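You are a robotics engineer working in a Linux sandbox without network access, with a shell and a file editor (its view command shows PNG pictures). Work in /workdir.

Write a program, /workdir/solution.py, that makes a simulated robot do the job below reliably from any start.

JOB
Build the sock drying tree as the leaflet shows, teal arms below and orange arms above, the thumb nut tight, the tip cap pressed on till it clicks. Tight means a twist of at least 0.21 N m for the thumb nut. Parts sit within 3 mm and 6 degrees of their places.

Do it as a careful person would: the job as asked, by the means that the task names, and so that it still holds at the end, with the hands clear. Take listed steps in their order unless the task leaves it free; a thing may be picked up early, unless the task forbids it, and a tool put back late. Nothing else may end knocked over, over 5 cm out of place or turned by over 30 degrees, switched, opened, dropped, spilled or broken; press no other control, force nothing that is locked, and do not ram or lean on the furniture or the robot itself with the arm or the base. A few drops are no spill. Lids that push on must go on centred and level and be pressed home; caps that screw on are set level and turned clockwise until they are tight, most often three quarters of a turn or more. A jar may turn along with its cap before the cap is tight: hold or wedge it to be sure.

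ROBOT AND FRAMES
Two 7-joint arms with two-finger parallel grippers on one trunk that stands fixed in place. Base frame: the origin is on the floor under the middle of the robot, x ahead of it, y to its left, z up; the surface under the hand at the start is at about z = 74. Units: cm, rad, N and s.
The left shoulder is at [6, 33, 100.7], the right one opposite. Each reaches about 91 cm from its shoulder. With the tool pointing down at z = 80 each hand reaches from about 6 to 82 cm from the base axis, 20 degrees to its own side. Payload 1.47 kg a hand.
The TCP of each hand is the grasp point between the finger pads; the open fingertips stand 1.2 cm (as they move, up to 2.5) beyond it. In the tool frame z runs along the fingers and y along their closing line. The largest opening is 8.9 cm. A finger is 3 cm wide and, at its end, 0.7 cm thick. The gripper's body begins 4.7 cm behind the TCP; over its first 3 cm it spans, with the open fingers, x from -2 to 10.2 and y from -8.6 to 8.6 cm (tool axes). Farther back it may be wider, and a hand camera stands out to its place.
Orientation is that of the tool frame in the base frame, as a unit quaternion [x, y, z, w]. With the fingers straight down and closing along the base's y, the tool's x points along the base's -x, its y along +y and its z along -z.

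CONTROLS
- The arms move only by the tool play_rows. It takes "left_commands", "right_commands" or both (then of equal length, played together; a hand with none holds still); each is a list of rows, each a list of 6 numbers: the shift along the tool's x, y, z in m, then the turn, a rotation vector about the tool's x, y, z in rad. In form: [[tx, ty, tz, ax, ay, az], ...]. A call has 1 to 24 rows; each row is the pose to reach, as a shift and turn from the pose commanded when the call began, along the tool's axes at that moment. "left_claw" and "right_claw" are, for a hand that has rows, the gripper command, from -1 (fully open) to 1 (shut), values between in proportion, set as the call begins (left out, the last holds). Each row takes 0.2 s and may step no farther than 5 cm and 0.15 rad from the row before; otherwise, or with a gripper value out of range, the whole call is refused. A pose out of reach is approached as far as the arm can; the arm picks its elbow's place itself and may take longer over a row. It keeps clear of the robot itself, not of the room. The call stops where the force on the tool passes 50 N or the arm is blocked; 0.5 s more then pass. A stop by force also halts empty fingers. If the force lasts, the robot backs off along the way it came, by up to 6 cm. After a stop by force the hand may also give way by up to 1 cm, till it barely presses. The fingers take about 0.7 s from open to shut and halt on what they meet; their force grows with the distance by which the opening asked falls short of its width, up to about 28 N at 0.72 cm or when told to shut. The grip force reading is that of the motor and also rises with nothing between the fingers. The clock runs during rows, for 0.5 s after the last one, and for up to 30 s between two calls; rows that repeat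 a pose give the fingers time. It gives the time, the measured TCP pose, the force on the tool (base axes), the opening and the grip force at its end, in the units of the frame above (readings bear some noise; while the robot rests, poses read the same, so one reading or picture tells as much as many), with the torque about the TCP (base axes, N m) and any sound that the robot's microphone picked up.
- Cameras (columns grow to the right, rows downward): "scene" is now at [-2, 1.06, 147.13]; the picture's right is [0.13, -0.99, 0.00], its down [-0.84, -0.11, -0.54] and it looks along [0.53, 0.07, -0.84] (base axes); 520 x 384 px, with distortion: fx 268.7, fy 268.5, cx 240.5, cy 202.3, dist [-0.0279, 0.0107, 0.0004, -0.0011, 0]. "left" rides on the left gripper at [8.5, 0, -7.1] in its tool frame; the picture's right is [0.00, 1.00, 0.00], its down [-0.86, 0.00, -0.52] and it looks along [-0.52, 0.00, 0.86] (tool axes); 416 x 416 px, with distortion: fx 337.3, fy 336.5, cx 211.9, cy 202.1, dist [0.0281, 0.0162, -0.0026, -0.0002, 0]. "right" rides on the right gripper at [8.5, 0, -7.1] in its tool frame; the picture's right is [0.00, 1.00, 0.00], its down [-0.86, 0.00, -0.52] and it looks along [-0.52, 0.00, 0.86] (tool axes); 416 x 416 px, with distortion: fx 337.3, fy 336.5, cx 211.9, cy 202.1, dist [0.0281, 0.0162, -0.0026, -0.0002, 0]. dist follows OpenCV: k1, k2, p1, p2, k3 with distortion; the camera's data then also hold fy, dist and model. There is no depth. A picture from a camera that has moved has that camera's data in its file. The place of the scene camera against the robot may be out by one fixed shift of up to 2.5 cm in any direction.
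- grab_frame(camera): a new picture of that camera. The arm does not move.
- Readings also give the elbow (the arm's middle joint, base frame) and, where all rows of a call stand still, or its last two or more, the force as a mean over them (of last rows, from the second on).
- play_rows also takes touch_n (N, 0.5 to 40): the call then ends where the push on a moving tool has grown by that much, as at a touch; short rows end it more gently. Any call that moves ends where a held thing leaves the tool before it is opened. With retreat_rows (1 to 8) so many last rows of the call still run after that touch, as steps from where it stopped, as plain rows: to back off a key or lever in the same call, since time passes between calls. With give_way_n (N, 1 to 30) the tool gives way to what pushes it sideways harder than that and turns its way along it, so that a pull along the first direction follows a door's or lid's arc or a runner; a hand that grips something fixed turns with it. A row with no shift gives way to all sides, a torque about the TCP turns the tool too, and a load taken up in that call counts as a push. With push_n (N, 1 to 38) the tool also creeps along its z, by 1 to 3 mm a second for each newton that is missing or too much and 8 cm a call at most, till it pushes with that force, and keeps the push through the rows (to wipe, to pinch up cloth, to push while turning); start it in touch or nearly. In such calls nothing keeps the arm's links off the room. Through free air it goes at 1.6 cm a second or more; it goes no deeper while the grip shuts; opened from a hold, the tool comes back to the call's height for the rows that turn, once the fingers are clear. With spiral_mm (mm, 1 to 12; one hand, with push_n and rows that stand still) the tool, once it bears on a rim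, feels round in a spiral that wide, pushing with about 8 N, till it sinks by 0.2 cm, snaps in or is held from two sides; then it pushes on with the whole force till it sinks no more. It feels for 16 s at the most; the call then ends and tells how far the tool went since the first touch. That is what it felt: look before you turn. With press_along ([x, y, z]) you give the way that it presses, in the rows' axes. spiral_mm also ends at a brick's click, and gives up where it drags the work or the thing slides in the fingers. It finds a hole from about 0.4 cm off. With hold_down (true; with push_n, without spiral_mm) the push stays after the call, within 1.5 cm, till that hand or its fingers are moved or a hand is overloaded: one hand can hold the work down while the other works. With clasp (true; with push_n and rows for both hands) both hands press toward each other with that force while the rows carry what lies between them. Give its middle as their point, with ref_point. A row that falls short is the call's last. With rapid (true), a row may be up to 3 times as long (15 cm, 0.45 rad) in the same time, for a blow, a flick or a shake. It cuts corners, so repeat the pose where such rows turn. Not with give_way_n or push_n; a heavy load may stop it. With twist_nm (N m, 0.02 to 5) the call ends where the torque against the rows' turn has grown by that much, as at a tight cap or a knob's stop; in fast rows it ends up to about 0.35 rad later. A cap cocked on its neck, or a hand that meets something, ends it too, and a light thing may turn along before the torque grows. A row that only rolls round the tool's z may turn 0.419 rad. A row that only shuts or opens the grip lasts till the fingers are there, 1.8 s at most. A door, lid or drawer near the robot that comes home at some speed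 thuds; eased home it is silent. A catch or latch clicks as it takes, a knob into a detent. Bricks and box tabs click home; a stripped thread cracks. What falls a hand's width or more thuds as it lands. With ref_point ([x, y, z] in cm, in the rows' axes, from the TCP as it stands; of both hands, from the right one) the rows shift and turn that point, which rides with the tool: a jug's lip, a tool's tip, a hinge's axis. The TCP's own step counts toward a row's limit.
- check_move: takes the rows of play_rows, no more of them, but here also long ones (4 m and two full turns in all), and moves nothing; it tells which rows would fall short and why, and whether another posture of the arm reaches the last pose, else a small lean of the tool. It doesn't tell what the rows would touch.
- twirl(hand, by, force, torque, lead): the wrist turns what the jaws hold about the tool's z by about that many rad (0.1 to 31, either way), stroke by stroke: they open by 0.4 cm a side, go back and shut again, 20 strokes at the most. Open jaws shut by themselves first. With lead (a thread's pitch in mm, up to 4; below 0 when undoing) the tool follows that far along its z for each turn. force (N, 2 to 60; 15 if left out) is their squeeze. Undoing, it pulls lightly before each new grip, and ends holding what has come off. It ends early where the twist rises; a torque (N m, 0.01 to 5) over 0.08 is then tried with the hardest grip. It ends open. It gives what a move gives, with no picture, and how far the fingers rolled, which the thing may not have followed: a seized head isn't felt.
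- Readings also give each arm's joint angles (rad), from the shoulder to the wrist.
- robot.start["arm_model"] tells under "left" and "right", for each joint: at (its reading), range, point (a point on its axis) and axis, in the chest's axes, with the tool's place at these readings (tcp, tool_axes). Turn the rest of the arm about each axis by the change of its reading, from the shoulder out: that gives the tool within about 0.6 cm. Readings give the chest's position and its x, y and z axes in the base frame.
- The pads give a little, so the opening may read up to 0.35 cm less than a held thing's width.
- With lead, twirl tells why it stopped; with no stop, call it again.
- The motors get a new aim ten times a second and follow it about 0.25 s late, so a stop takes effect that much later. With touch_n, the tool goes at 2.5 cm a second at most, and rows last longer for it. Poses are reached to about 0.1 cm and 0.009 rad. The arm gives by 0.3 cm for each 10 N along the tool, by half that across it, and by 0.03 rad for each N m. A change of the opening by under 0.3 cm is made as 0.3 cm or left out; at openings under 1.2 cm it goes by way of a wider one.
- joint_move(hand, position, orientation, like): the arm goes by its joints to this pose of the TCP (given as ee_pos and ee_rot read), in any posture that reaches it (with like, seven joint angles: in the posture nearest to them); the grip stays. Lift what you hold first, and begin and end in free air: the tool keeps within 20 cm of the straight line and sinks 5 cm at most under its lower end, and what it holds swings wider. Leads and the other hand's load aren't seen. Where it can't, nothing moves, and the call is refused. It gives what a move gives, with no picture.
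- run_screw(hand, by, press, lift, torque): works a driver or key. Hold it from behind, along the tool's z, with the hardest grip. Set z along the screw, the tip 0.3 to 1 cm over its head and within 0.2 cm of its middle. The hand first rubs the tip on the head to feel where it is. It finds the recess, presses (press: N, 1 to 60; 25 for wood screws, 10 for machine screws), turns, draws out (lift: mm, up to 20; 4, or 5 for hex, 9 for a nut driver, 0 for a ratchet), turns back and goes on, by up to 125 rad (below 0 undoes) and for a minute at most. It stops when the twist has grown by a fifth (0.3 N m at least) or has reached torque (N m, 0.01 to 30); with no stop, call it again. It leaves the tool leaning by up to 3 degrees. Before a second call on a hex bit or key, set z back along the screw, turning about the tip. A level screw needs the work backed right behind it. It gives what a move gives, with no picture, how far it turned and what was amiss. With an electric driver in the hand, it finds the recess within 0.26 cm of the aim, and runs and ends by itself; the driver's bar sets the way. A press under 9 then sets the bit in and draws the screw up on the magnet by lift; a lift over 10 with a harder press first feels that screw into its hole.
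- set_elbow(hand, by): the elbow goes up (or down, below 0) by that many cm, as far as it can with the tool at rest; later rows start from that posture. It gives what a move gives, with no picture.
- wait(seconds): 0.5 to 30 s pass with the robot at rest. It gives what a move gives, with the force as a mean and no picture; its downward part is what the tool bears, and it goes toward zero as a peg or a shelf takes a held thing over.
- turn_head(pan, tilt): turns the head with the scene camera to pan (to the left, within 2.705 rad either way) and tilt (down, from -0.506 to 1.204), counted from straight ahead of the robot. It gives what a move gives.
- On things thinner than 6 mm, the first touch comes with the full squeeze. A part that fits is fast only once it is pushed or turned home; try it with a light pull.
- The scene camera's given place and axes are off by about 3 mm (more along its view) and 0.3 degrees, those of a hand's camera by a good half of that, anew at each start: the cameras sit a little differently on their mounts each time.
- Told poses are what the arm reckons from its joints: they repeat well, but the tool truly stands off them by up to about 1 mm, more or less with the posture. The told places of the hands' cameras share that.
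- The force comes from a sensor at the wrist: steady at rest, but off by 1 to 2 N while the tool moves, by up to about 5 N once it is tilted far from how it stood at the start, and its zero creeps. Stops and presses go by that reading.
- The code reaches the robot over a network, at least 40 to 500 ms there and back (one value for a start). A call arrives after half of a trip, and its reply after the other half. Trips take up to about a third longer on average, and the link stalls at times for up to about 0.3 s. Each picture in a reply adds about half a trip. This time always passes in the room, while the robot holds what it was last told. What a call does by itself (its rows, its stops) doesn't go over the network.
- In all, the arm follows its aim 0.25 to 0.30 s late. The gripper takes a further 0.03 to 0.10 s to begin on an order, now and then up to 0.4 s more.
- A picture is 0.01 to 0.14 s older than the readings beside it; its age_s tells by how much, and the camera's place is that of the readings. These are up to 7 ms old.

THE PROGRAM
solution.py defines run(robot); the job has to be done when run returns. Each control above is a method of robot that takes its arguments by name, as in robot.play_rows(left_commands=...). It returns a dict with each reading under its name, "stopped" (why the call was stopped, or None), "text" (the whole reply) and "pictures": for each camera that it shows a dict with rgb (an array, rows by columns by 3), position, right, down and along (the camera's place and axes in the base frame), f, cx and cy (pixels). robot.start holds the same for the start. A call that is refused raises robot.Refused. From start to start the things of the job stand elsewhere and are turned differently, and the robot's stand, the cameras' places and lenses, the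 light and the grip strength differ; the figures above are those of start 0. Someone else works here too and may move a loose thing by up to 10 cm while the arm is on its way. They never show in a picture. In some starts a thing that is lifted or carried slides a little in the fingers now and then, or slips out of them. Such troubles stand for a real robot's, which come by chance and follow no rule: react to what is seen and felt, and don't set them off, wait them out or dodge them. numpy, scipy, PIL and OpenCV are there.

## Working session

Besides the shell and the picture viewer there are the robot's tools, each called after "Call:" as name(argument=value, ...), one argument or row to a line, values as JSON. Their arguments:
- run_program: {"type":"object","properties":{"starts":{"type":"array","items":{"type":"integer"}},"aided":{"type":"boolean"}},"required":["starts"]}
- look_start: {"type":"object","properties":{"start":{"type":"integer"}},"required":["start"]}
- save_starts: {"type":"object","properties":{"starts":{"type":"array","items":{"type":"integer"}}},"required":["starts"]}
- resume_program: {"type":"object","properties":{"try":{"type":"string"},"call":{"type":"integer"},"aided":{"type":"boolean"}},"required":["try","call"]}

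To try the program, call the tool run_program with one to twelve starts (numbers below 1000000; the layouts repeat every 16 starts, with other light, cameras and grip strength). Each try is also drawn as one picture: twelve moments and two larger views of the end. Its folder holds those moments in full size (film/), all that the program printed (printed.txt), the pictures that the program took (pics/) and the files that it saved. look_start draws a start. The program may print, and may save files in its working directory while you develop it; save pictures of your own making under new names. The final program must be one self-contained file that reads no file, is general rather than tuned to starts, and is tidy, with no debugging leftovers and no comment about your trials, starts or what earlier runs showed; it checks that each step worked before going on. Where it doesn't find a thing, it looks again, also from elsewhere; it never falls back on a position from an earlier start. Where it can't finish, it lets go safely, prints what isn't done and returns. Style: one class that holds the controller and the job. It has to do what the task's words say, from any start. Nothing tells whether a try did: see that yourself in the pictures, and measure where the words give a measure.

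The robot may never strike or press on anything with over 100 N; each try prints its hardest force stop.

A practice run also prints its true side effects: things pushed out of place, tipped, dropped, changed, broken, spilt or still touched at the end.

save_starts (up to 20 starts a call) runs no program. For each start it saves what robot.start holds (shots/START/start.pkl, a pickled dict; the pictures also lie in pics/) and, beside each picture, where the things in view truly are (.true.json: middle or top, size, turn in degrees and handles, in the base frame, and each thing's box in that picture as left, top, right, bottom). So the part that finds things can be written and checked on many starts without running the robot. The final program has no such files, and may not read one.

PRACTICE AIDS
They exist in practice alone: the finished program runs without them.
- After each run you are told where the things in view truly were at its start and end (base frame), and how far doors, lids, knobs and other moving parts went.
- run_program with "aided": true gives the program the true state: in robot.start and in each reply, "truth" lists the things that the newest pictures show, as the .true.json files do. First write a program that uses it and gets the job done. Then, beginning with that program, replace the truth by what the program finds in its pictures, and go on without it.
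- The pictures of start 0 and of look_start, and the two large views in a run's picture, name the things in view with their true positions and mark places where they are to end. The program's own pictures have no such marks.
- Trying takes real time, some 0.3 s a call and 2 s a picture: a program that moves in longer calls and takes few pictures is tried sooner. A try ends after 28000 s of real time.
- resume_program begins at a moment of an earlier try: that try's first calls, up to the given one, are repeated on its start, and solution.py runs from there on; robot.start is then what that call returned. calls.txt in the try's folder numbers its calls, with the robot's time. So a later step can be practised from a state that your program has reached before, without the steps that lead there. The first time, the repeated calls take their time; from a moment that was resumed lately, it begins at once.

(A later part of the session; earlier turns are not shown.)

```bash
cd /workdir && cat src/e_job.py
```

```text
    # ---------------------------------------------------------------- grasping

    def fitted(self):
        return [part for part in self.parts if part.fitted]

    def middle(self, part):
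        return apply(part.pose, part.shape.solids[0].frame[:3, 3])

    def seats(self, part):
        """The poses in which the part may end in the tree."""
        level = self.stand @ pose(Z * LEVELS[len(self.fitted())])
        if part.shape.kind == "arm":
            sockets = [level @ socket @ pose(-Z * 0.8) for socket in SHAPES[part.shape.colour + " hub"].sockets]
            return [t for t in sockets if all(np.linalg.norm(t[:3, 3] - other.pose[:3, 3]) > 1 for other in self.fitted())]
        step = 90 if part.shape.kind == "hub" else 15
        return [level @ pose(Z * part.shape.height / 2, turn(Z, a)) for a in range(0, 360, step)]

    def rests(self, part, near):
        """Poses, at a few places, in which the part can stand or lie free on the board, away from the tree; they hover a little."""
        obstacles, board, found = stack(self.ground[2:] + self.things(part)), self.ground[1], []
        for roll in {"arm": (0, 90, -90, 180), "spacer": (0, 90), "cap": (0, 90, 180)}.get(part.shape.kind, (0,)):
            lay, options = spin(X, roll) @ inverse(part.shape.solids[0].frame), []
            balls, hover = moved(part.shape.balls, lay), 0.7 if roll == 90 and part.shape.kind == "cap" else 0.25
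            lay = pose(Z * (hover - (balls[:, 2] - balls[:, 3]).min())) @ lay
            for x, y, heading in itertools.product(range(-12, 11, 2), range(-35, 36, 2), range(0, 360, 45)):
                spot = self.board @ pose([x, y, 0], turn(Z, heading))
                balls, place = moved(part.shape.balls, spot @ lay), spot[:3, 3]
                on_board = (np.abs(balls[:, :2] - board.frame[:2, 3]) < board.half[:2] - 1).all()
                if on_board and np.linalg.norm(balls[:, :2] - self.stand[:2, 3], axis=1).min() > 16 and (room := clearance(balls, obstacles)) > 0.8:
                    cramped = max(0, 32 - (place[0] - self.chest[0, 3]))
                    options.append(Record(cost=0.03 * np.linalg.norm(place - near) + 0.1 * cramped - min(3.5, room), place=place, pose=spot @ lay))
            options.sort(key=lambda option: option.cost)
            options = [option for option in options if option.cost < options[0].cost + 1.5]
            for _ in range(4):
                found += [option.pose for option in options if np.linalg.norm(option.place - options[0].place) < 7][:8]
                options = [option for option in options if np.linalg.norm(option.place - options[0].place) >= 7]
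        return found

    def on_pole(self, seat):
        return np.linalg.norm(seat[:2, 3] - self.stand[:2, 3]) < 1

    def entry(self, part, seat):
        """The part's pose just over its way in."""
        if self.on_pole(seat):
            return pose([*seat[:2, 3], self.stand[2, 3] + POLE_TOP + part.shape.height / 2 + 0.8], seat[:3, :3])
        return pose(Z * 2.0) @ seat

    def descent(self, part, seat):
        """How far the part slides down from its entry. A nut stops where its thread begins."""
        return (self.entry(part, seat) - seat)[2, 3] - THREAD_LENGTH * (part.shape.kind == "nut" and self.on_pole(seat))

    def lowest(self, tool, balls, world, travel):
        """How far the tool can go straight down, up to travel, before the hand comes too close to something."""
        for depth in np.arange(0.3, travel + 0.3, 0.3):
            if clearance(moved(balls, pose(-Z * min(depth, travel)) @ tool), world) < 0.3:
                return depth - 0.3
        return travel

    def arm_depth(self, hand, travel):
        """How far the hand can go straight down from here, up to travel, before the wrist or the arm comes too close to something."""
        world, joints = stack(self.ground + self.things()), self.joints(hand)
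        least = min(2, 0.5 * clearance(self.arm_balls(hand, joints), world) - 0.1)
        for depth in np.arange(1, travel + 1):
            joints = self.solve(hand, pose(-Z * min(depth, travel)) @ self.aim[hand], joints)
            if joints is None:
                break
            if clearance(self.arm_balls(hand, joints), world) < min(least, 0.2 * depth):
                return depth - 1
        return travel

    def way_in(self, hand, part, grasp, seats, world):
        """The cost of the seat that is easiest to fill with this grasp and that seat, or None."""
        balls, options = hand_balls(grasp.width + 1.0), []
        ways = [np.linalg.norm((seat - (self.aim[hand] if part.pose is None else part.pose))[:2, 3]) for seat in seats]
        for k in np.argsort(ways):
            seat, detour = seats[k], 0.03 * (ways[k] - min(ways))
            if any(cost < detour for cost, _ in options):
                break
            tool, needed = self.entry(part, seat) @ grasp.tool, min(self.descent(part, seat), LEAD_IN)
            room = clearance(moved(balls, tool), world)
            if room > 0.6:
                room = min(clearance(moved(balls, pose(-Z * depth) @ tool), world) for depth in np.linspace(0, needed, 8))
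            if room < 0.3 or self.lowest(tool, balls, world, needed) < needed:
                continue
            posture = self.easy_posture(hand, tool)
            if posture is not None and self.solve(hand, pose(Z * 2) @ tool, posture) is not None:
                shifts = [0 * Z, -Z * needed, -Z * needed - 5 * tool[:3, 2]]
                if min(clearance(moved(self.arm_balls(hand, posture), pose(shift)), world) for shift in shifts) > 1:
                    camera_below = max(0, -tool[2, 0] - 0.5)
                    options.append((detour + strain(posture) + 2 * max(0, 1.1 - room) + 3 * camera_below, seat))
        return min(options, key=lambda option: option[0], default=None)

    def plan(self, part, seats, rough=False):
        """The best hand, grasp and seat for the part as it lies, or None. Rough grasps only serve to move it aside."""
        hands = sorted(SIDE, key=lambda hand: -SIDE[hand] * part.pose[1, 3])
        flips = [np.eye(4)] if part.shape.kind in ("arm", "cap") else [np.eye(4), spin(X, 180)]
        world, obstacles = stack(self.ground + self.room + self.things(part)), stack(self.ground[2:] + self.things(part))
        body = stack(placed(part.shape.solids[:1], part.pose))
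        options = []
        for flip, grasp in itertools.product(flips, grasps(part.shape)):
            tool = part.pose @ flip @ grasp.tool
            if tool[2, 2] < -0.2 and (rough or not grasp.rough):
                cost = grasp.cost + 3 * (1 + tool[2, 2])
                options += [(cost + 1.5 * k + staleness(part, hand, tool), hand, flip, grasp, tool) for k, hand in enumerate(hands)]
        best = None
        for cost, hand, flip, grasp, tool in sorted(options, key=lambda option: option[0]):
            if best is not None and cost > best.cost:
                break
            if clearance(moved(hand_balls(grasp.width), tool), world) < 0.1 or clearance(moved(hand_balls(grasp.width + 0.6), tool), body) < 0.1:
                continue
            for spare in (1.8, 1.0):
                balls = hand_balls(grasp.width + spare)
                if min(clearance(moved(balls, tool @ pose(-Z * back)), world) for back in (0, 1, 2, 3.5, 5)) > 0.1:
                    break
            else:
                continue
            room = min(clearance(moved(balls, tool @ pose(-Z * back)), obstacles) for back in (0, 1, 2))
            cost += 2 * max(0, 1 - room) + 8 * max(0, 0.35 - room) + 1.8 - spare
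            posture = self.easy_posture(hand, tool)
            if best is not None and cost > best.cost or posture is None or self.easy_posture(hand, tool @ pose(-Z * 5)) is None:
                continue
            if clearance(self.arm_balls(hand, posture), world) < 1:
                continue
            way = self.way_in(hand, part, grasp, seats, world)
            if way is not None and (best is None or cost + way[0] + strain(posture) < best.cost + 0.3):
                best = Record(cost=cost + way[0] + strain(posture) - 0.3, hand=hand, flip=flip, grasp=grasp,
                              gap=grasp.width + spare, seat=way[1])
        return best

    def add_close_views(self, views, shape, t, swing):
        """Adds two clear pictures from new sides of the shape at pose t, by the nearer hand if it can. The first looks across an arm."""
        body, tall = placed(shape.solids, t)[0], [solid for solid in self.things(*self.loose()) if solid.frame[2, 3] > t[2, 3] + 3]
        middle, corners = body.frame[:3, 3], apply(body.frame, CUBE * body.half)

        def flaw(eye):
            alike = any(unit(eye - middle) @ unit(view.frame[:3, 3] - middle) > 0.93 for view in views)
            return alike + round(3 * hidden(corners, eye, tall).mean())

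        for angle, slant in ((0, 35), (110, 22)):
            for hand in sorted(SIDE, key=lambda hand: -SIDE[hand] * middle[1]):
                heading = handy(hand, heading_of(t) + 90) if shape.kind == "arm" else SIDE[hand] * 110
                self.park(OTHER[hand])
                self.set_gap(hand, WIDEST)
                view = self.view_of(hand, middle, 22, heading + swing + SIDE[hand] * angle, slant, shape.kind == "arm" and not angle, flaw)
                if view is not None:
                    views.append(view)
                    break

    def inspect(self, part, again=True):
        """Looks at the part from close by and from several sides; gives the views if it is still about there."""
        expected, middle, views = part.pose, self.middle(part), []
        for swing in (self.random.uniform(-30, 30) if part.misses else 0, self.random.uniform(140, 170)):
            self.add_close_views(views, part.shape, expected, swing)
            found = views and self.locate(part, views, middle[:2], 12, max(TABLE_TOP, middle[2] - 5.5))
            if found and found.sure:
                break
            self.note("unsure", name=part.name, views=len(views), score=found and found.score)
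        if not found:
            part.pose = None
            return None
        if again and np.linalg.norm(self.middle(part) - middle) > 3:
            self.note("moved", name=part.name, by=self.middle(part) - middle)
            return self.inspect(part, False)
        self.review(views)
        if self.missing():
            self.look_again()
        return views if part.pose is not None else None

    def back_off(self, hand):
        """Draws the open hand straight back until it is well clear."""
        world, balls = self.world(hand), self.load_balls(hand)
        ways = [self.aim[hand] @ pose(-Z * back) for back in range(4, 16, 2)]
        free = (t for t in ways if clearance(moved(balls, t), world) > 1.5 and self.arm_follows(hand, self.joints(hand), [t], world))
        self.line(hand, next(free, ways[0]), 2.0)

    def close_on(self, hand, tool, plan):
        """Goes in to the tool pose and shuts the fingers; tells whether they hold something of the right width."""
        if self.line(hand, tool, 0.5, touch_n=5):
            self.set_gap(hand, 0)
            if abs(self.gap(hand) - plan.grasp.width) < 0.3:
                return True
            self.note("wrong width", gap=self.gap(hand))
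            self.set_gap(hand, plan.gap)
        self.note("close failed", error=step_between(tool, self.tool(hand)))
        self.line(hand, tool @ pose(-Z * 5))
        return False

    def grab(self, part, plan, views):
        """Takes a last look at the part and shuts the hand on it; tells whether it is in the fingers."""
        hand, grasp, other = plan.hand, plan.grasp, OTHER[plan.hand]
        self.set_gap(hand, plan.gap)
        if not self.travel(hand, part.pose @ grasp.tool @ pose(-Z * 5)):
            return False
        screens, view = self.screens(part) + placed(hand_solids(self.gap(other)), self.aim[other]), self.look(hand)
        check = fit([view], part.shape, part.pose, [0.15, 0.15, 0.15, 2, 2, 2], (10, 7, 5, 3, 2), screens)
        filled, seen, _ = coverage([view], [evidence(view, part.shape.colour, screens)], part.shape, check.pose)
        if check.count > 20 and check.match < 0.4 or seen > 1 and filled < min(0.5, 1.1 - check.match):
            self.note("not there", match=check.match, count=check.count, filled=filled, seen=seen)
            return False
        part.pose = settled(part.shape, fit([view, *views], part.shape, check.pose, [0.2, 0.2, 0.2, 2, 2, 2], (4, 3, 2, 1.5), screens).pose)
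        tool = part.pose @ grasp.tool
        if grasp.rough and (hover := clearance(moved(hand_balls(grasp.width), tool), stack(self.ground[:2]))) < 0.5:
            tool = pose(-Z * hover) @ tool
        return self.close_on(hand, tool, plan)

    def take(self, part, plan):
        self.held[plan.hand], part.grip, part.grasp, part.pose = part, inverse(plan.grasp.tool), plan.grasp, None

    def headroom(self, hand, part):
        """How far to lift the part that the hand has shut on: off the pole, or as long as nothing is in the way."""
        if self.on_pole(part.pose):
            return self.entry(part, part.pose)[2, 3] - part.pose[2, 3]
        world, fingers, body = self.world(hand, part), moved(hand_balls(self.gap(hand)), self.aim[hand]), moved(part.shape.balls, part.pose)
        lift, room = 0.5, -math.inf
        while lift < 4.5:
            higher = pose(Z * (lift + 0.5))
            before, room = room, clearance(moved(body, higher), world)
            if clearance(moved(fingers, higher), world) < 0.3 or room < min(1.0, before - 0.1):
                break
            lift += 0.5
        return lift

    def pick(self, part, plan, views):
        """Takes the part and lifts it; tells whether the hand now holds it."""
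        hand = plan.hand
        part.pose = part.pose @ plan.flip
        part.misses.append((hand, part.pose @ plan.grasp.tool))
        self.note("pick", name=part.name, hand=hand, at=self.middle(part), grasp=plan.grasp.tool[:3, 3], tilt=round(math.degrees(math.acos(-plan.grasp.tool[2, 2]))), cost=plan.cost)
        self.park(OTHER[hand])
        if not self.grab(part, plan, [view for view in views if view.hand == hand]):
            return False
        lift = self.headroom(hand, part)
        self.take(part, plan)
        self.shift(hand, Z * lift, 1.0)
        return self.holds(hand)

    def holds(self, hand):
        """Tells whether the hand still holds its part; one that has slipped out is expected below the hand."""
        part = self.held[hand]
        if part is not None and self.gap(hand) < 0.4:
            self.note("dropped", name=part.name, at=self.tool(hand)[:3, 3])
            self.held[hand], part.pose = None, self.tool(hand) @ part.grip
            part.pose[2, 3] = BOARD_TOP + 2
            self.back_off(hand)
        return self.held[hand] is not None

    def let_go(self, hand, seat):
        part = self.held[hand]
        self.set_gap(hand, self.gap(hand) + 1.2)
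        self.held[hand], part.pose = None, seat
        self.back_off(hand)

    def check_grip(self, hand, from_side=False):
        """Measures how the part sits in the fingers, between which it may have slid or turned; gives the hand's own view."""
        part, view = self.held[hand], self.look(hand)
        view.load, pinch, guess = [], inverse(part.grasp.tool) @ part.grasp.pinch, view.tool @ part.grip
        views, spread, about = [view], [0.1, 0.05, 0.15, 0.3, 2, 2 if part.shape.kind == "hub" else 0.2], view.tool @ pinch
        if part.grasp.rough:
            spread = [0.04, 0.04, 0.04, 3, 3, 3]
        if from_side:
            other = OTHER[hand]
            self.set_gap(other, WIDEST)
            side = self.view_of(other, about[:3, 3], 28, handy(other, heading_of(guess) + 90), 50, strict=True)
            self.park(other)
            if side is not None:
                side.load = placed(hand_solids(self.gap(hand)), view.tool)
                views.append(side)
        result = fit(views, part.shape, guess, spread, (8, 6, 4, 3, 2, 1.5), about=about)
        if result.match < 0.65:
            slides = itertools.product((0, -0.35, 0.35, -0.7, 0.7), (0, -0.3, 0.3, 0.6, 0.9, 1.2), (0, -4, 4, -9, 9, -15, 15))
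            guesses = [view.tool @ pose([x, 0, z]) @ pinch @ spin(Y, a) @ inverse(pinch) @ part.grip for x, z, a in slides]
            slid = best_fit(views, part.shape, guesses, spread, about=about)
            result = slid if slid.match > result.match + 0.15 else result
        part.grip, part.grip_known = inverse(view.tool) @ result.pose, result.match > 0.52
        view.load = placed(part.shape.solids, result.pose)
        self.note("grip", views=len(views), match=result.match, count=result.count, change=step_between(inverse(part.grasp.tool), part.grip))
        return view

    def held_way(self, hand, seats):
        """The one of these seats that is easiest to fill with the part as it is held, or None."""
        part = self.held[hand]
        way = self.way_in(hand, part, Record(tool=inverse(part.grip), width=self.gap(hand)), seats, self.world(hand))
        return None if way is None else way[1]

    def put_down(self, hand):
        """Sets the held part down gently on a free spot or, failing that, on whatever is below it."""
        part = self.held[hand]
        rests = self.rests(part, self.aim[hand][:3, 3])
        for attempt in range(4):
            rest = self.held_way(hand, rests) if self.holds(hand) else None
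            if rest is not None and self.travel(hand, pose(Z * 4) @ rest @ inverse(part.grip)) and self.holds(hand):
                self.check_grip(hand)
                self.line(hand, pose(Z * 4) @ rest @ inverse(part.grip))
                if self.arm_depth(hand, 4) == 4:
                    break
            rests = [other for other in rests if other is not rest]
            if attempt == 0:
                self.park(hand)
        if self.holds(hand):
            depth = self.arm_depth(hand, self.lowest(self.aim[hand], self.load_balls(hand), self.world(hand), 45))
            if self.shift(hand, -Z * (depth - 0.3), 1.0, touch_n=5):
                self.shift(hand, -Z * 1.1, 0.15, touch_n=3)
        if self.holds(hand):
            self.let_go(hand, self.tool(hand) @ part.grip)
            self.note("put down", name=part.name, at=self.middle(part))

    def effort(self, hand, tool, world):
        """The cost of holding the tool at this pose in free air, pointing away from the hand's own side."""
        if SIDE[hand] * tool[1, 2] > -0.25 or tool[2, 2] > 0.1 or clearance(moved(hand_balls(5), tool), world) < 3:
            return math.inf
        posture = self.easy_posture(hand, tool)
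        if posture is None or self.solve(hand, tool @ pose(-Z * 6), posture) is None or clearance(self.arm_balls(hand, posture), world) < 3:
            return math.inf
        return strain(posture) + tool[2, 2]

    def meeting(self, giver, part):
        """The plan by which the other hand takes over the held arm and fits it, with the arm's pose for that; or None."""
        taker, world = OTHER[giver], stack(self.ground + self.room + self.things())
        holder = stack(placed(hand_solids(self.gap(giver) + 1.2), inverse(part.grip)))
        clear = (grasp for grasp in sorted(grasps(part.shape), key=lambda grasp: grasp.cost) if not grasp.rough and
                 min(clearance(moved(hand_balls(2.8), grasp.tool @ pose(-Z * back)), holder) for back in (0, 2.5, 5)) > 0.6)
        ways = ((grasp, self.way_in(taker, part, grasp, self.seats(part), world)) for grasp in clear)
        ways = itertools.islice(((grasp, way) for grasp, way in ways if way is not None), 20)
        for grasp, (_, seat) in sorted(ways, key=lambda pair: pair[0].cost + pair[1][0])[:5]:
            options = []
            for x, y, z, heading, roll in itertools.product((-4, 4), (-24, -17, 0, 17, 24), (14, 22, 31), range(0, 360, 30), range(0, 360, 45)):
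                t = self.board @ pose([x, y, z], turn(Z, heading) @ turn(X, roll)) @ inverse(part.shape.solids[0].frame)
                cost = 0.06 * z + self.effort(giver, t @ inverse(part.grip), world)
                if cost < math.inf and clearance(moved(part.shape.balls, t), world) > 3:
                    options.append((cost + self.effort(taker, t @ grasp.tool, world), t))
            cost, t = min(options, key=lambda option: option[0], default=(math.inf, None))
            if cost < math.inf:
                return Record(hand=taker, grasp=grasp, gap=2.8, seat=seat, place=t)
        return None

    def hand_over(self, giver):
        """Passes the held arm to the other hand, which takes it by its bar; gives that hand's plan, or None."""
        part = self.held[giver]
        plan = self.meeting(giver, part)
        self.note("meeting", at=plan and plan.place[:3, 3], grasp=plan and plan.grasp.tool[:3, 3])
        if plan is None:
            return None
        self.travel(giver, plan.place @ inverse(part.grip))
        if not self.holds(giver) or apart(self.aim[giver] @ part.grip, plan.place)[0] > 4:
            return None
        view = self.check_grip(giver)
        part.pose, view.load = view.tool @ part.grip, []
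        if not self.grab(part, plan, [view]):
            part.pose = None
            self.park(plan.hand)
            return None
        self.take(part, plan)
        self.set_gap(giver, self.gap(giver) + 1.2)
        self.held[giver] = None
        self.back_off(giver)
        self.park(giver)
        return plan if self.holds(plan.hand) else None

    def set_aside(self, part, views):
        """Moves the part to a free spot on the board; tells whether there was a way to take it."""
        plan = self.plan(part, self.rests(part, self.middle(part)), rough=True)
        if plan is not None and self.pick(part, plan, views):
            self.put_down(plan.hand)
        return plan is not None

    def fetch(self, part, views):
        """Gets the part into a hand in a way that lets it be fitted, and gives the plan for that.

        If there is no such way yet, it moves the part or its neighbour to where there may be one, and gives None.
        """
        plan = self.plan(part, self.seats(part))
        if plan is not None:
            return plan if self.pick(part, plan, views) else None
        self.note("no plan", name=part.name, at=self.middle(part), axis=part.pose[:3, 2])
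        first = self.plan(part, self.rests(part, self.middle(part)), rough=True)
        if first is None:
            part.misses += [(None, None)] * 2
            self.make_room(part)
        elif self.pick(part, first, views):
            plan = self.hand_over(first.hand) if part.shape.kind == "arm" else None
            if self.holds(first.hand):
                self.put_down(first.hand)
        return plan
```

```bash
cd /workdir && cat src/f_build.py src/z_run.py
```

```text
    # ----------------------------------------------------------------- fitting

    def line_up(self, hand, part):
        """Holds the part over its way in, by what the cameras show; tells whether it does."""
        for measured in (False, True):
            over = pose(Z * 2) @ self.entry(part, self.stand @ part.seat)
            if not self.travel(hand, over @ inverse(part.grip)) or not self.holds(hand):
                return False
            if self.track_stand([self.check_grip(hand, from_side=part.shape.kind == "arm")]) or measured:
                break
            self.follow_stand(hand)
        seat = self.stand @ part.seat
        if not self.holds(hand) or self.held_way(hand, [seat]) is None or not part.grip_known and len(part.misses) < 4:
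            return False
        needed = min(self.descent(part, seat), LEAD_IN)
        return self.trim(hand, self.entry(part, seat) @ inverse(part.grip)) and self.arm_depth(hand, needed) == needed

    def sink(self, hand, caught, depth, pace):
        """Lowers the hand by depth, feeling for the hole if it stops about where the part should catch; tells whether it got down."""
        start, level, enough = self.aim[hand], self.tool(hand)[2, 3], max(caught, depth - 0.5)

        def sunk():
            return level - self.tool(hand)[2, 3]

        self.line(hand, pose(-Z * min(depth, caught + 0.2)) @ start, pace, touch_n=3)
        self.note("touch", caught=caught, depth=depth, first=sunk())
        if sunk() < 0.35:
            return False
        for attempt in range(3):
            if attempt:
                self.play(hand, [self.aim[hand]] * 2, push_n=2.5, spiral_mm=4, press_along=(-self.aim[hand][2, :3]).tolist())
                self.note("spiral", got=self.tool(hand)[:3, 3] - start[:3, 3], why=self.reply["stopped"])
            if self.holds(hand) and sunk() > caught:
                self.shift(hand, -Z * (depth - sunk()), 0.25, touch_n=6)
                self.note("sink", got=self.tool(hand)[:3, 3] - start[:3, 3], force=self.force(hand))
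            if not self.holds(hand) or sunk() > min(enough, caught + 0.6):
                break
        return self.holds(hand) and sunk() > enough

    def slide_in(self, hand, part, seat):
        """Lowers a part over the pole, or an arm's peg into its socket, as far as the hand can go."""
        travel = self.descent(part, seat)
        if part.shape.kind == "arm":
            return self.sink(hand, 1.0, travel, 0.15)
        if part.shape.kind == "nut":
            return self.sink(hand, 1.6, travel, 0.15)
        if part.shape.kind == "cap":
            return self.sink(hand, 1.2, travel - 0.15, 0.15)
        depth = self.arm_depth(hand, self.lowest(self.aim[hand], hand_balls(self.gap(hand) + 0.5), self.world(hand), travel))
        return self.sink(hand, min(depth - 0.25, LEAD_IN - 0.5), depth, 0.25)

    def confirm(self, hand, part):
        """Looks for the part at its seat, or higher up on the pole; tells whether it sits where it should."""
        self.set_gap(hand, WIDEST)
        views = [self.look(hand)]
        for heading in (90, 20, None):
            views[-1].load = placed(part.shape.solids, part.pose)
            if not self.track_stand(views[-1:]) and len(views) == 2:
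                self.follow_stand(hand)
            views[-1].load, seat = [], self.stand @ part.seat
            if part.shape.kind == "arm":
                guesses = [seat @ spin(Z, a) @ spin(Y, b) for a in (0, -3, 3, -6, 6) for b in (3, 0, 7, 12, -6)]
                spread = [0.08, 0.08, 0.1, 1, 3, 3]
            else:
                guesses = [pose(Z * up) @ seat for up in np.arange(0, self.entry(part, seat)[2, 3] - seat[2, 3], 0.3)]
                spread = [0.06, 0.06, 0.3, 2, 2, 3]
            result = best_fit(views, part.shape, guesses, spread, self.screens(part))
            filled, _, _ = coverage(views, [evidence(view, part.shape.colour, []) for view in views], part.shape, result.pose)
            seen = result.match > 0.6 and result.count > 20 and filled > (0.5 if len(views) > 1 else 0.7)
            self.note("confirm", step=step_between(seat, result.pose), match=result.match, count=result.count, filled=filled)
            if seen and sits_at(result.pose, seat):
                part.pose = result.pose
                return True
            view = heading and self.view_of(hand, self.middle(part), 22, SIDE[hand] * heading, 45)
            views += [view] if view else []
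        part.pose = result.pose if seen else None
        return False

    def install(self, hand, part, seat):
        """Brings the held part to its seat and lets go; tells whether it sits there."""
        part.seat = inverse(self.stand) @ seat
        tried = []
        for _ in range(4):
            ready, seat = self.line_up(hand, part), self.stand @ part.seat
            if ready and self.slide_in(hand, part, seat):
                self.let_go(hand, seat)
                if part.shape.kind == "nut":
                    self.run_down(part, THREAD_LENGTH)
                return self.confirm(hand, part)
            if not self.holds(hand):
                return False
            if ready:
                self.shift(hand, Z * (self.entry(part, seat)[2, 3] - (self.aim[hand] @ part.grip)[2, 3]), 0.5)
                continue
            tried.append(seat)
            seat = self.held_way(hand, [t for t in self.seats(part) if all(apart(t, other)[1] > 20 for other in tried)])
            if seat is None:
                break
            part.seat = inverse(self.stand) @ seat
        if self.holds(hand):
            self.put_down(hand)
        return False

    def hands_by_nearness(self):
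        return sorted(SIDE, key=lambda hand: np.linalg.norm(self.aim[hand][:3, 3] - self.stand[:3, 3]))

    def arms(self, colour):
        return [part for part in self.fitted() if part.name == colour + " arm"]

    def sideways(self, arms, lead=0.0):
        """How far the middle of each arm lies to the left of its seat, with the seats turned anticlockwise by lead degrees."""
        return np.array([apply(inverse(self.stand @ spin(Z, lead) @ arm.seat), self.middle(arm))[1] for arm in arms])

    def measure_arms(self):
        """Measures the fitted arms from above, and gives those that aren't there any more.

        Once there are upper arms, the lower ones tell how far the foot has turned on the board.
        """
        hand, lower, upper, gone = self.hands_by_nearness()[0], self.arms("teal"), self.arms("orange"), []
        self.park(OTHER[hand])
        self.set_gap(hand, WIDEST)
        target = np.array([*self.stand[:2, 3], (upper or lower)[0].pose[2, 3]])
        views = [self.view_of(hand, target, 34, SIDE[hand] * heading, 18) for heading in (20, 110)]
        views = [view for view in views if view is not None]
        if not views or not self.track_stand(views):
            self.follow_stand(hand)
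        for arm in upper + lower if views else []:
            guesses = [arm.pose @ spin(Z, a) for a in (0, -3, 3, -6, 6, -9, 9, -12)]
            result = best_fit(views, arm.shape, guesses, [0.1, 0.1, 0.1, 1, 3, 3], self.screens(arm))
            filled, seen, _ = coverage(views, [evidence(view, arm.shape.colour, []) for view in views], arm.shape, result.pose)
            self.note("arm", match=result.match, filled=filled, step=step_between(self.stand @ arm.seat, result.pose))
            if result.match > 0.5:
                arm.pose = result.pose
            elif seen > 2 and filled < 0.5:
                gone.append(arm)
        if upper:
            radius = np.linalg.norm(self.middle(lower[0])[:2] - self.stand[:2, 3])
            self.stand = self.stand @ spin(Z, math.degrees(np.median(self.sideways(lower)) / radius))
            self.note("foot", heading=heading_of(self.stand))
        return gone

    def straighten(self, colour, lead):
        """Nips the arms of this colour until they point straight out, or lead degrees anticlockwise of that; gives those that are gone."""
        arms = self.arms(colour)
        for tries_left in range(6, -1, -1):
            gone = [arm for arm in self.measure_arms() if arm.shape.colour == colour]
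            errors = self.sideways(arms, lead)
            self.note("sides", errors=errors)
            if gone or not tries_left or abs(errors.mean()) < 0.09 and np.abs(errors).max() < 0.17:
                return gone
            worst = np.abs(errors).argmax()
            self.nip(arms[worst], self.stand @ spin(Z, lead) @ arms[worst].seat, abs(errors[worst]))

    def nip(self, arm, seat, error):
        """Turns a fitted arm, which lies so far to one side, into line with its seat by shutting the fingers on it."""
        arm.pose = seat @ spin(Y, math.degrees(step_between(seat, arm.pose)[4]))
        plan = self.plan(arm, [seat])
        if plan is not None:
            plan.gap += 2 * error
            self.park(OTHER[plan.hand])
            self.set_gap(plan.hand, plan.gap)
            tool = arm.pose @ plan.grasp.tool
            if self.travel(plan.hand, tool @ pose(-Z * 5)) and self.close_on(plan.hand, tool, plan):
                self.set_gap(plan.hand, plan.gap)
                self.back_off(plan.hand)
            else:
                arm.misses.append((plan.hand, tool))
            self.set_gap(plan.hand, WIDEST)

    def reach_top(self, level, gap):
        """Takes a hand, pointing straight down with this opening, to this height on the pole's axis; gives that hand."""
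        options = [pose([*self.stand[:2, 3], level], turn(Z, heading) @ DOWN) for heading in range(0, 360, 30)]
        for hand in self.hands_by_nearness():
            self.park(OTHER[hand])
            self.set_gap(hand, gap)
            postures = [self.easy_posture(hand, pose(Z * 3) @ t) for t in options]
            for _, k in sorted((strain(q), k) for k, q in enumerate(postures) if q is not None):
                if self.travel(hand, pose(Z * 3) @ options[k]) and self.trim(hand, options[k]):
                    return hand
        raise RuntimeError("the top of the pole is out of reach")

    def wrist_room(self, hand):
        """How far the wrist may roll anticlockwise and clockwise."""
        joints = self.joints(hand)
        tool, _, axes = self.forward(hand, joints)
        angle = joints[6] * np.sign(axes[6] @ tool[:3, 2])
        return -2.6 - angle, 2.6 - angle

    def twist(self, hand):
        return self.reply[hand + "_wrist_torque"][2]

    def reach_nut(self, nut, above=0.0):
        """Sets a hand's open fingers round the nut, which is so far above its seat; gives that hand."""
        return self.reach_top((self.stand @ nut.seat)[2, 3] + above + fingertip(nut.shape.width) - 0.35, NUT_GAP)

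    def run_down(self, nut, above):
        """Turns the nut, which sits on its thread so far above its seat, down until it is snug."""
        hand = self.reach_nut(nut, above)
        end = self.aim[hand][2, 3] - above
        for _ in range(14):
            self.roll(hand, self.wrist_room(hand)[0])
            self.set_gap(hand, 0)
            left = max(0, self.aim[hand][2, 3] - end)
            self.roll(hand, self.wrist_room(hand)[1], min(THREAD_PITCH, left), twist_nm=0.1)
            snug = self.reply["stopped"] and left < 0.3
            self.note("stroke", left=left, twist=self.twist(hand), force=self.force(hand), why=self.reply["stopped"])
            self.set_gap(hand, NUT_GAP)
            if snug:
                break
        self.back_off(hand)

    def turn_tight(self, nut):
        """Turns the snug nut slowly until it bears more than the twist asked for."""
        hand = self.reach_nut(nut)
        for attempt in range(8):
            self.roll(hand, self.wrist_room(hand)[0] + 1 + 0.25 * attempt)
            self.set_gap(hand, 0)
            self.send(hand, [[0, 0, 0, 0, 0, 0.08 * k] for k in range(1, 22)], twist_nm=TIGHT + 0.04)
            self.note("turned", why=self.reply["stopped"])
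            self.set_gap(hand, NUT_GAP)
            self.twist_borne = self.try_twist(hand)
            self.set_gap(hand, NUT_GAP)
            if self.twist_borne > TIGHT + 0.035:
                break
        self.back_off(hand)

    def slacken(self, nut):
        hand = self.reach_nut(nut)
        self.roll(hand, self.wrist_room(hand)[0] + 2.6)
        self.set_gap(hand, 0)
        self.send(hand, [[0, 0, 0, 0, 0, -0.08 * k] for k in range(1, 10)])
        self.twist_borne = 0.0
        self.set_gap(hand, NUT_GAP)
        self.back_off(hand)

    def tighten(self, nut):
        """Tightens the snug nut. It takes the upper arms along, so they are set straight first and measured afterwards."""
        for tries_left in range(2, -1, -1):
            self.straighten("orange", LATE_DRAG)
            self.turn_tight(nut)
            self.measure_arms()
            self.note("final sides", errors=self.sideways(self.arms("orange")), lower=self.sideways(self.arms("teal")))
            if not tries_left or np.abs(self.sideways(self.arms("orange"))).max() < 0.24:
                return
            self.slacken(nut)

    def try_twist(self, hand):
        """Grips and turns little by little; gives the most twist that the nut bore."""
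        zero, twists = self.twist(hand), [0.0]
        self.set_gap(hand, 0)
        while len(twists) < 10 and max(twists) < TIGHT + 0.06:
            self.roll(hand, 0.06)
            twists.append(self.twist(hand) - zero)
        self.note("twists", twists=twists, zero=zero)
        return max(twists)

    def press_home(self, cap):
        """Presses the cap, which sits on the stud, with shut fingertips until it clicks; tells whether it is still there."""
        hand = self.reach_top((self.stand @ cap.seat)[2, 3] + cap.shape.height / 2 + fingertip(0) + 0.9, 0)
        self.shift(hand, -Z * 1.5, 0.15, touch_n=3)
        for force in (12, 20, 28, 38, 38):
            if self.clicks == 0:
                self.play(hand, [self.aim[hand]] * 8, push_n=force, give_way_n=2)
                self.note("push", force=self.force(hand), at=self.tool(hand)[:3, 3], clicks=self.clicks)
        self.play(hand, [self.aim[hand]] * 8, push_n=1, give_way_n=2)
        self.shift(hand, Z * 4, 1.0)
        return self.confirm(hand, cap)

    # --------------------------------------------------------------------- job

    def choose(self, name):
        """The loose part of this name to take next: first one that is caught in the tree, then one on its side, which needs the most room there."""
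        def known():
            return [part for part in self.loose() if part.name == name and part.pose is not None]

        if self.missing() or not known():
            self.look_again()
        return min(known(), default=None, key=lambda part: (self.middle(part)[2] < BOARD_TOP + 9, len(part.misses) // 2, abs(part.pose[2, 2]) > 0.7,
                                                           np.linalg.norm(self.middle(part) - self.stand[:3, 3])))

    def make_room(self, part):
        """Moves aside a loose part that lies next to this one."""
        middle = self.middle(part)
        others = [other for other in self.loose() if other is not part and other.pose is not None]
        for other in sorted(others, key=lambda other: np.linalg.norm(self.middle(other) - middle))[:2]:
            views = other.pose is not None and np.linalg.norm(self.middle(other) - middle) < 12 and self.inspect(other)
            if views and self.set_aside(other, views):
                return

    def clear_shadow(self):
        """Moves the parts that would lie under the lower arms out to where a hand can get at them."""
        arms = stack([solid for a in (0, 90) for solid in placed([block([-14.5, -0.5, -5], [14.5, 0.5, 10])], self.stand @ spin(Z, a))])
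        for part in self.loose():
            if part.name != "teal arm" and part.pose is not None and clearance(np.array([[*self.middle(part), 2.0]]), arms) < 4:
                views = self.inspect(part)
                if views:
                    self.set_aside(part, views)

    def in_place(self, part):
        """Tells whether a part that counts as loose sits at a seat after all. A nut on its thread is turned down first."""
        if part.seat is None:
            return False
        seat = self.stand @ part.seat
        above = part.pose[2, 3] - seat[2, 3]
        if part.shape.kind == "nut" and self.on_pole(part.pose) and above < THREAD_LENGTH + 0.3:
            self.run_down(part, max(0, above))
            return self.confirm(self.hands_by_nearness()[0], part)
        return any(sits_at(part.pose, t) for t in self.seats(part) if apart(t, seat)[0] < 1)

    def add(self, name):
        """Puts a part of this name in its place in the tree."""
        for _ in range(14):
            part = self.choose(name)
            views = part and self.inspect(part)
            if views and (self.in_place(part) or (plan := self.fetch(part, views)) and self.install(plan.hand, part, plan.seat)):
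                part.fitted = True
                return part
        raise RuntimeError(f"the {name} could not be fitted")

    def add_cap(self):
        cap, self.clicks = self.parts[-1], 0
        for _ in range(3):
            if not cap.fitted:
                self.add(cap.name)
            cap.fitted = self.press_home(cap)
            if cap.fitted and self.clicks:
                return

    def add_arms(self, colour, lead):
        """Fills the four sockets of a hub with the arms of its colour."""
        for _ in range(4):
            while len(self.arms(colour)) < 4:
                self.add(colour + " arm")
            gone = self.straighten(colour, lead)
            if not gone:
                return
            for arm in gone:
                arm.fitted, arm.pose = False, None
        raise RuntimeError(f"the {colour} arms do not stay in their hub")

    def build(self):
        self.survey()
        self.add("long spacer")
        self.add("teal hub")
        self.clear_shadow()
        self.add_arms("teal", 0)
        self.add("lock disc")
        self.add("short spacer")
        self.add("orange hub")
        self.add_arms("orange", EARLY_DRAG + LATE_DRAG)
        self.add("lock disc")
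        self.tighten(self.add("thumb nut"))
        self.add_cap()

    def finish(self):
        """Lets go of anything still held, takes the hands away and tells what isn't done."""
        for hand in SIDE:
            if self.holds(hand):
                self.put_down(hand)
        for hand in SIDE:
            self.park(hand)
        undone = STEPS[len(self.fitted()):]
        if self.twist_borne < TIGHT:
            undone.append("tightening the thumb nut")
        if "tip cap" not in undone and not self.clicks:
            undone.append("clicking the tip cap home")
        print("Not done: " + ", ".join(undone) if undone else "The tree is built.")

    def note(self, tag, **values):
        pass


def run(robot):
    tree = SockTree(robot)
    try:
        tree.build()
    except Exception as trouble:
        print(f"Stopped: {trouble}")
    tree.finish()
```

```bash
cd /workdir && grep -n "^==" runs/036_start81/log.txt | tail -3; awk '/^== .*cap/{f=1} f' runs/036_start81/log.txt | cut -c1-220 | head -80
```

```text
147:== 13 t=1073.0 calls=573
178:== 14 t=1146.7 calls=619
198:== 15 t=1283.9 calls=688
```

```bash
cd /workdir && sed -n '198,$p' runs/036_start81/log.txt | cut -c1-220 | head -120
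```

```text
== 15 t=1283.9 calls=688
 1987/240 stand match=0.90 count=327 shift=[-0.02 0.03 0.04]
 1988/241 arm match=0.99 filled=0.85 step=[0.1 -0.05 0.12 1.59 0.95 -3.65]
 1988/241 arm match=0.80 filled=0.76 step=[0.06 -0.05 0.18 1.22 1.01 -1.2]
 1989/241 arm match=0.91 filled=0.83 step=[0.04 -0.03 0.2 -1.59 1.01 -1.45]
 1989/242 arm match=0.91 filled=0.81 step=[0.01 -0.01 0.01 -1.14 0.27 -3.19]
 1990/242 arm match=0.96 filled=0.82 step=[0.09 -0.01 0.06 -0.03 0.52 -0.44]
 1991/242 arm match=0.92 filled=0.76 step=[0.22 0.01 0.09 1 1.89 0.56]
 1991/243 arm match=0.90 filled=0.74 step=[0.08 -0.03 0.03 -0.21 -0.21 -0.62]
 1992/243 arm match=0.90 filled=0.60 step=[0.03 -0.01 0.04 -0.77 -0.27 -0.19]
 1992/243 foot heading=0.16
 1992/243 sides errors=[-0.37 -0.18 -0.16 -0.28]
 2020/244 stand match=0.91 count=329 shift=[0.02 -0.01 0.05]
 2021/244 arm match=0.85 filled=0.86 step=[0.08 0.01 0.03 0.05 -0.06 0.07]
 2021/245 arm match=0.78 filled=0.83 step=[0.07 -0.08 0.16 1.27 0.86 -0.1]
 2022/245 arm match=0.92 filled=0.74 step=[0.09 -0.06 0.19 -1.87 1.35 -0.32]
 2022/245 arm match=0.76 filled=0.77 step=[0.1 -0.01 0.02 -1.02 0.68 -2.47]
 2023/246 arm match=0.93 filled=0.55 step=[0.08 -0.02 0.04 -0.32 -0.24 0.42]
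 2023/246 arm match=0.93 filled=0.73 step=[0.18 0.01 0.08 0.01 1.18 0.57]
 2024/246 arm match=0.90 filled=0.70 step=[0.1 0.03 0.04 0.21 -0.03 -0.14]
 2024/246 arm match=0.90 filled=0.80 step=[0.06 0.03 0.01 -1.32 -0 0.42]
 2024/246 foot heading=0.50
 2024/246 sides errors=[-0.08 -0.2 -0.17 -0.29]
 2044/247 stand match=0.90 count=327 shift=[0.01 0.01 0.04]
 2044/247 arm match=0.90 filled=0.86 step=[0.1 0.01 0.03 -0.02 0.34 -0.13]
 2045/247 arm match=0.83 filled=0.84 step=[0.07 -0.1 0.15 1.44 0.95 -0.2]
 2045/248 arm match=0.90 filled=0.74 step=[0.09 -0.07 0.15 -1.98 1.25 -0.57]
 2045/248 arm match=0.79 filled=0.74 step=[-0.05 -0 0.02 0.05 -1.12 0.59]
 2046/248 arm match=0.89 filled=0.56 step=[0.05 -0.03 0.02 -0.67 -0.45 0.02]
 2046/249 arm match=0.93 filled=0.75 step=[0.16 -0.01 0.04 -0.86 0.84 0.36]
 2046/249 arm match=0.91 filled=0.70 step=[0.09 0.01 0.03 0.54 -0.04 -0.45]
 2046/249 arm match=0.90 filled=0.80 step=[0.06 0.01 0.01 -1.91 0.21 0.19]
 2046/249 foot heading=0.53
 2046/249 sides errors=[-0.06 -0.19 -0.16 -0.02]
 2068/250 stand match=0.93 count=328 shift=[-0 0.01 0.04]
 2068/250 arm match=0.89 filled=0.85 step=[0.07 0.04 0.04 0 0.15 0.42]
 2069/250 arm match=0.82 filled=0.82 step=[0.09 -0.03 0 0.42 0.15 0.57]
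 2069/251 arm match=0.92 filled=0.74 step=[0.1 -0.06 0.13 -2.21 0.98 0.07]
 2069/251 arm match=0.77 filled=0.74 step=[-0.07 -0 0.01 -0.01 -1.44 1.32]
 2070/251 arm match=0.88 filled=0.55 step=[0.08 -0.03 0.01 -0.96 -0.57 0.51]
 2070/252 arm match=0.96 filled=0.74 step=[0.13 -0 0.03 -1.59 0.56 0.86]
 2071/252 arm match=0.87 filled=0.69 step=[0.1 0.03 0.03 1.11 0.1 0.19]
 2071/252 arm match=0.91 filled=0.80 step=[0.04 0.03 0.01 -2.31 0.03 0.62]
 2071/252 foot heading=1.04
 2071/252 sides errors=[-0.04 -0.1 -0.15 -0.01]
 2111/252 turned why=eft hand): the torque grew by the amount asked; the commanded pose is 
 2124/252 twists twists=[0 0.29] zero=-0.01
 2134/253 stand match=0.93 count=335 shift=[-0.01 0.02 0.04]
 2134/253 arm match=0.91 filled=0.86 step=[0.09 0 0.06 0.21 0.38 -1.08]
 2135/253 arm match=0.78 filled=0.84 step=[0.08 -0.1 -0.02 0.71 0.07 -1.03]
 2135/253 arm match=0.94 filled=0.74 step=[0.08 -0.1 0.11 -2.21 1.09 -1.74]
 2135/254 arm match=0.78 filled=0.74 step=[-0.09 -0.03 -0 -0.34 -1.97 -0.05]
 2135/254 arm match=0.93 filled=0.57 step=[0.09 -0.06 -0.02 -1.33 -0.56 -0.26]
 2136/254 arm match=0.95 filled=0.75 step=[0.13 -0.04 0.03 -2.17 0.49 0.09]
 2136/255 arm match=0.87 filled=0.70 step=[0.11 0.01 0.04 1.66 0.12 -0.74]
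 2136/255 arm match=0.90 filled=0.79 step=[0.05 -0.02 0.01 -2.82 0.25 -0.22]
 2136/255 foot heading=0.67
 2136/255 final sides errors=[-0.04 -0.14 -0.18 0.01] lower=[-0.03 0.04 -0.03 0.03]
 2147/258 unsure name=tip cap views=2 score=1.22
 2163/263 pick name=tip cap hand=right at=[39.85 -8.72 76.32] grasp=[-0.16 0.16 2.03] tilt=15 cost=5.61
 2179/263 wrong width gap=0.00
 2180/263 close failed error=[0.07 -0.09 -0.04 0.07 0.04 -0.02]
 2189/265 unsure name=tip cap views=2 score=1.40
 2197/267 moved name=tip cap by=[6.2 5.98 0.06]
 2212/272 pick name=tip cap hand=right at=[46.12 -2.7 76.28] grasp=[-0.11 0.2 2.03] tilt=15 cost=3.99
   PLAY failed right 815 stopped in row 9 (right hand): the held thing left the tool; the commanded pose is now the measured one [47.59 -4.76 98.01] gap 0.0
   heard: thud 815
 2225/272 dropped name=tip cap at=[47.59 -4.76 98.01]
 2235/274 moved name=tip cap by=[-1.93 4.65 -0.89]
 2246/278 no plan name=tip cap at=[45.73 -0.22 76.25] axis=[-1 -0.07 0.03]
 2264/286 no plan name=tip cap at=[45.74 -0.24 76.28] axis=[-1 -0.06 0.02]
 2279/293 no plan name=tip cap at=[45.75 -0.23 76.25] axis=[-1 -0.06 0.01]
 2296/301 no plan name=tip cap at=[45.75 -0.24 76.27] axis=[-1 -0.06 0.01]
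 2313/308 no plan name=tip cap at=[45.75 -0.23 76.28] axis=[-1 -0.07 0.03]
 2330/316 no plan name=tip cap at=[45.73 -0.23 76.29] axis=[-1 -0.06 0.02]
 2345/323 no plan name=tip cap at=[45.78 -0.23 76.28] axis=[-1 -0.06 0.02]
 2359/330 no plan name=tip cap at=[45.75 -0.24 76.27] axis=[-1 -0.06 0.03]
 2373/337 no plan name=tip cap at=[45.77 -0.23 76.31] axis=[-1 -0.07 0.01]
 2390/343 no plan name=tip cap at=[45.76 -0.24 76.29] axis=[-1 -0.06 0.02]
 2408/350 no plan name=tip cap at=[45.74 -0.24 76.28] axis=[-1 -0.07 0.02]
 2423/357 no plan name=tip cap at=[45.75 -0.23 76.27] axis=[-1 -0.06 0.03]
Traceback (most recent call last):
  File "solution.py", line 2088, in run
    try: s.build()
         ~~~~~~~^^
  File "solution.py", line 1992, in build
    self.add_cap()
    ~~~~~~~~~~~~^^
  File "solution.py", line 1963, in add_cap
    self.add(cap.name)
    ~~~~~~~~^^^^^^^^^^
  File "solution.py", line 2050, in add
    p=SockTree.add(s,name); show(s,p); print(f'== {len(s.fitted())} t={s.reply["t"]} calls={s.robot.k}')
  File "solution.py", line 1957, in add
    raise RuntimeError(f"the {name} could not be fitted")
RuntimeError: the tip cap could not be fitted

 2439/362 follow match=0.90 step=[-0.01 -0.03 -0.01 -0.01 0.02 -0.01]
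   long spacer [-0.01  0.02 81.9 ] 106.0 180
   teal hub [-0.01  0.02 86.5 ] -179.0 0
   teal clip arm [-8.11 -0.18 86.4 ] -179.0 0
   teal clip arm [-0.11  8.12 86.4 ] 91.0 0
   teal clip arm [ 8.09  0.02 86.4 ] 0.0 0
   teal clip arm [-0.11 -8.08 86.4 ] -91.0 0
   lock disc [-0.01  0.02 96.6 ] -96.0 0
   short spacer [-0.01  0.02 91.3 ] 88.0 0
   orange hub [-0.01 -0.08 94.6 ] 90.0 0
   orange clip arm [ 4.59 -4.78 94.5 ] -45.0 0
   orange clip arm [ 4.69  4.52 94.5 ] 44.0 0
   orange clip arm [-4.71  4.62 94.5 ] 135.0 0
   orange clip arm [-4.71 -4.68 94.5 ] -135.0 0
   lock disc [ 0.09  0.02 88.5 ] 58.0 0
   thumb nut [-0.01  0.02 97.6 ] 103.0 0
```

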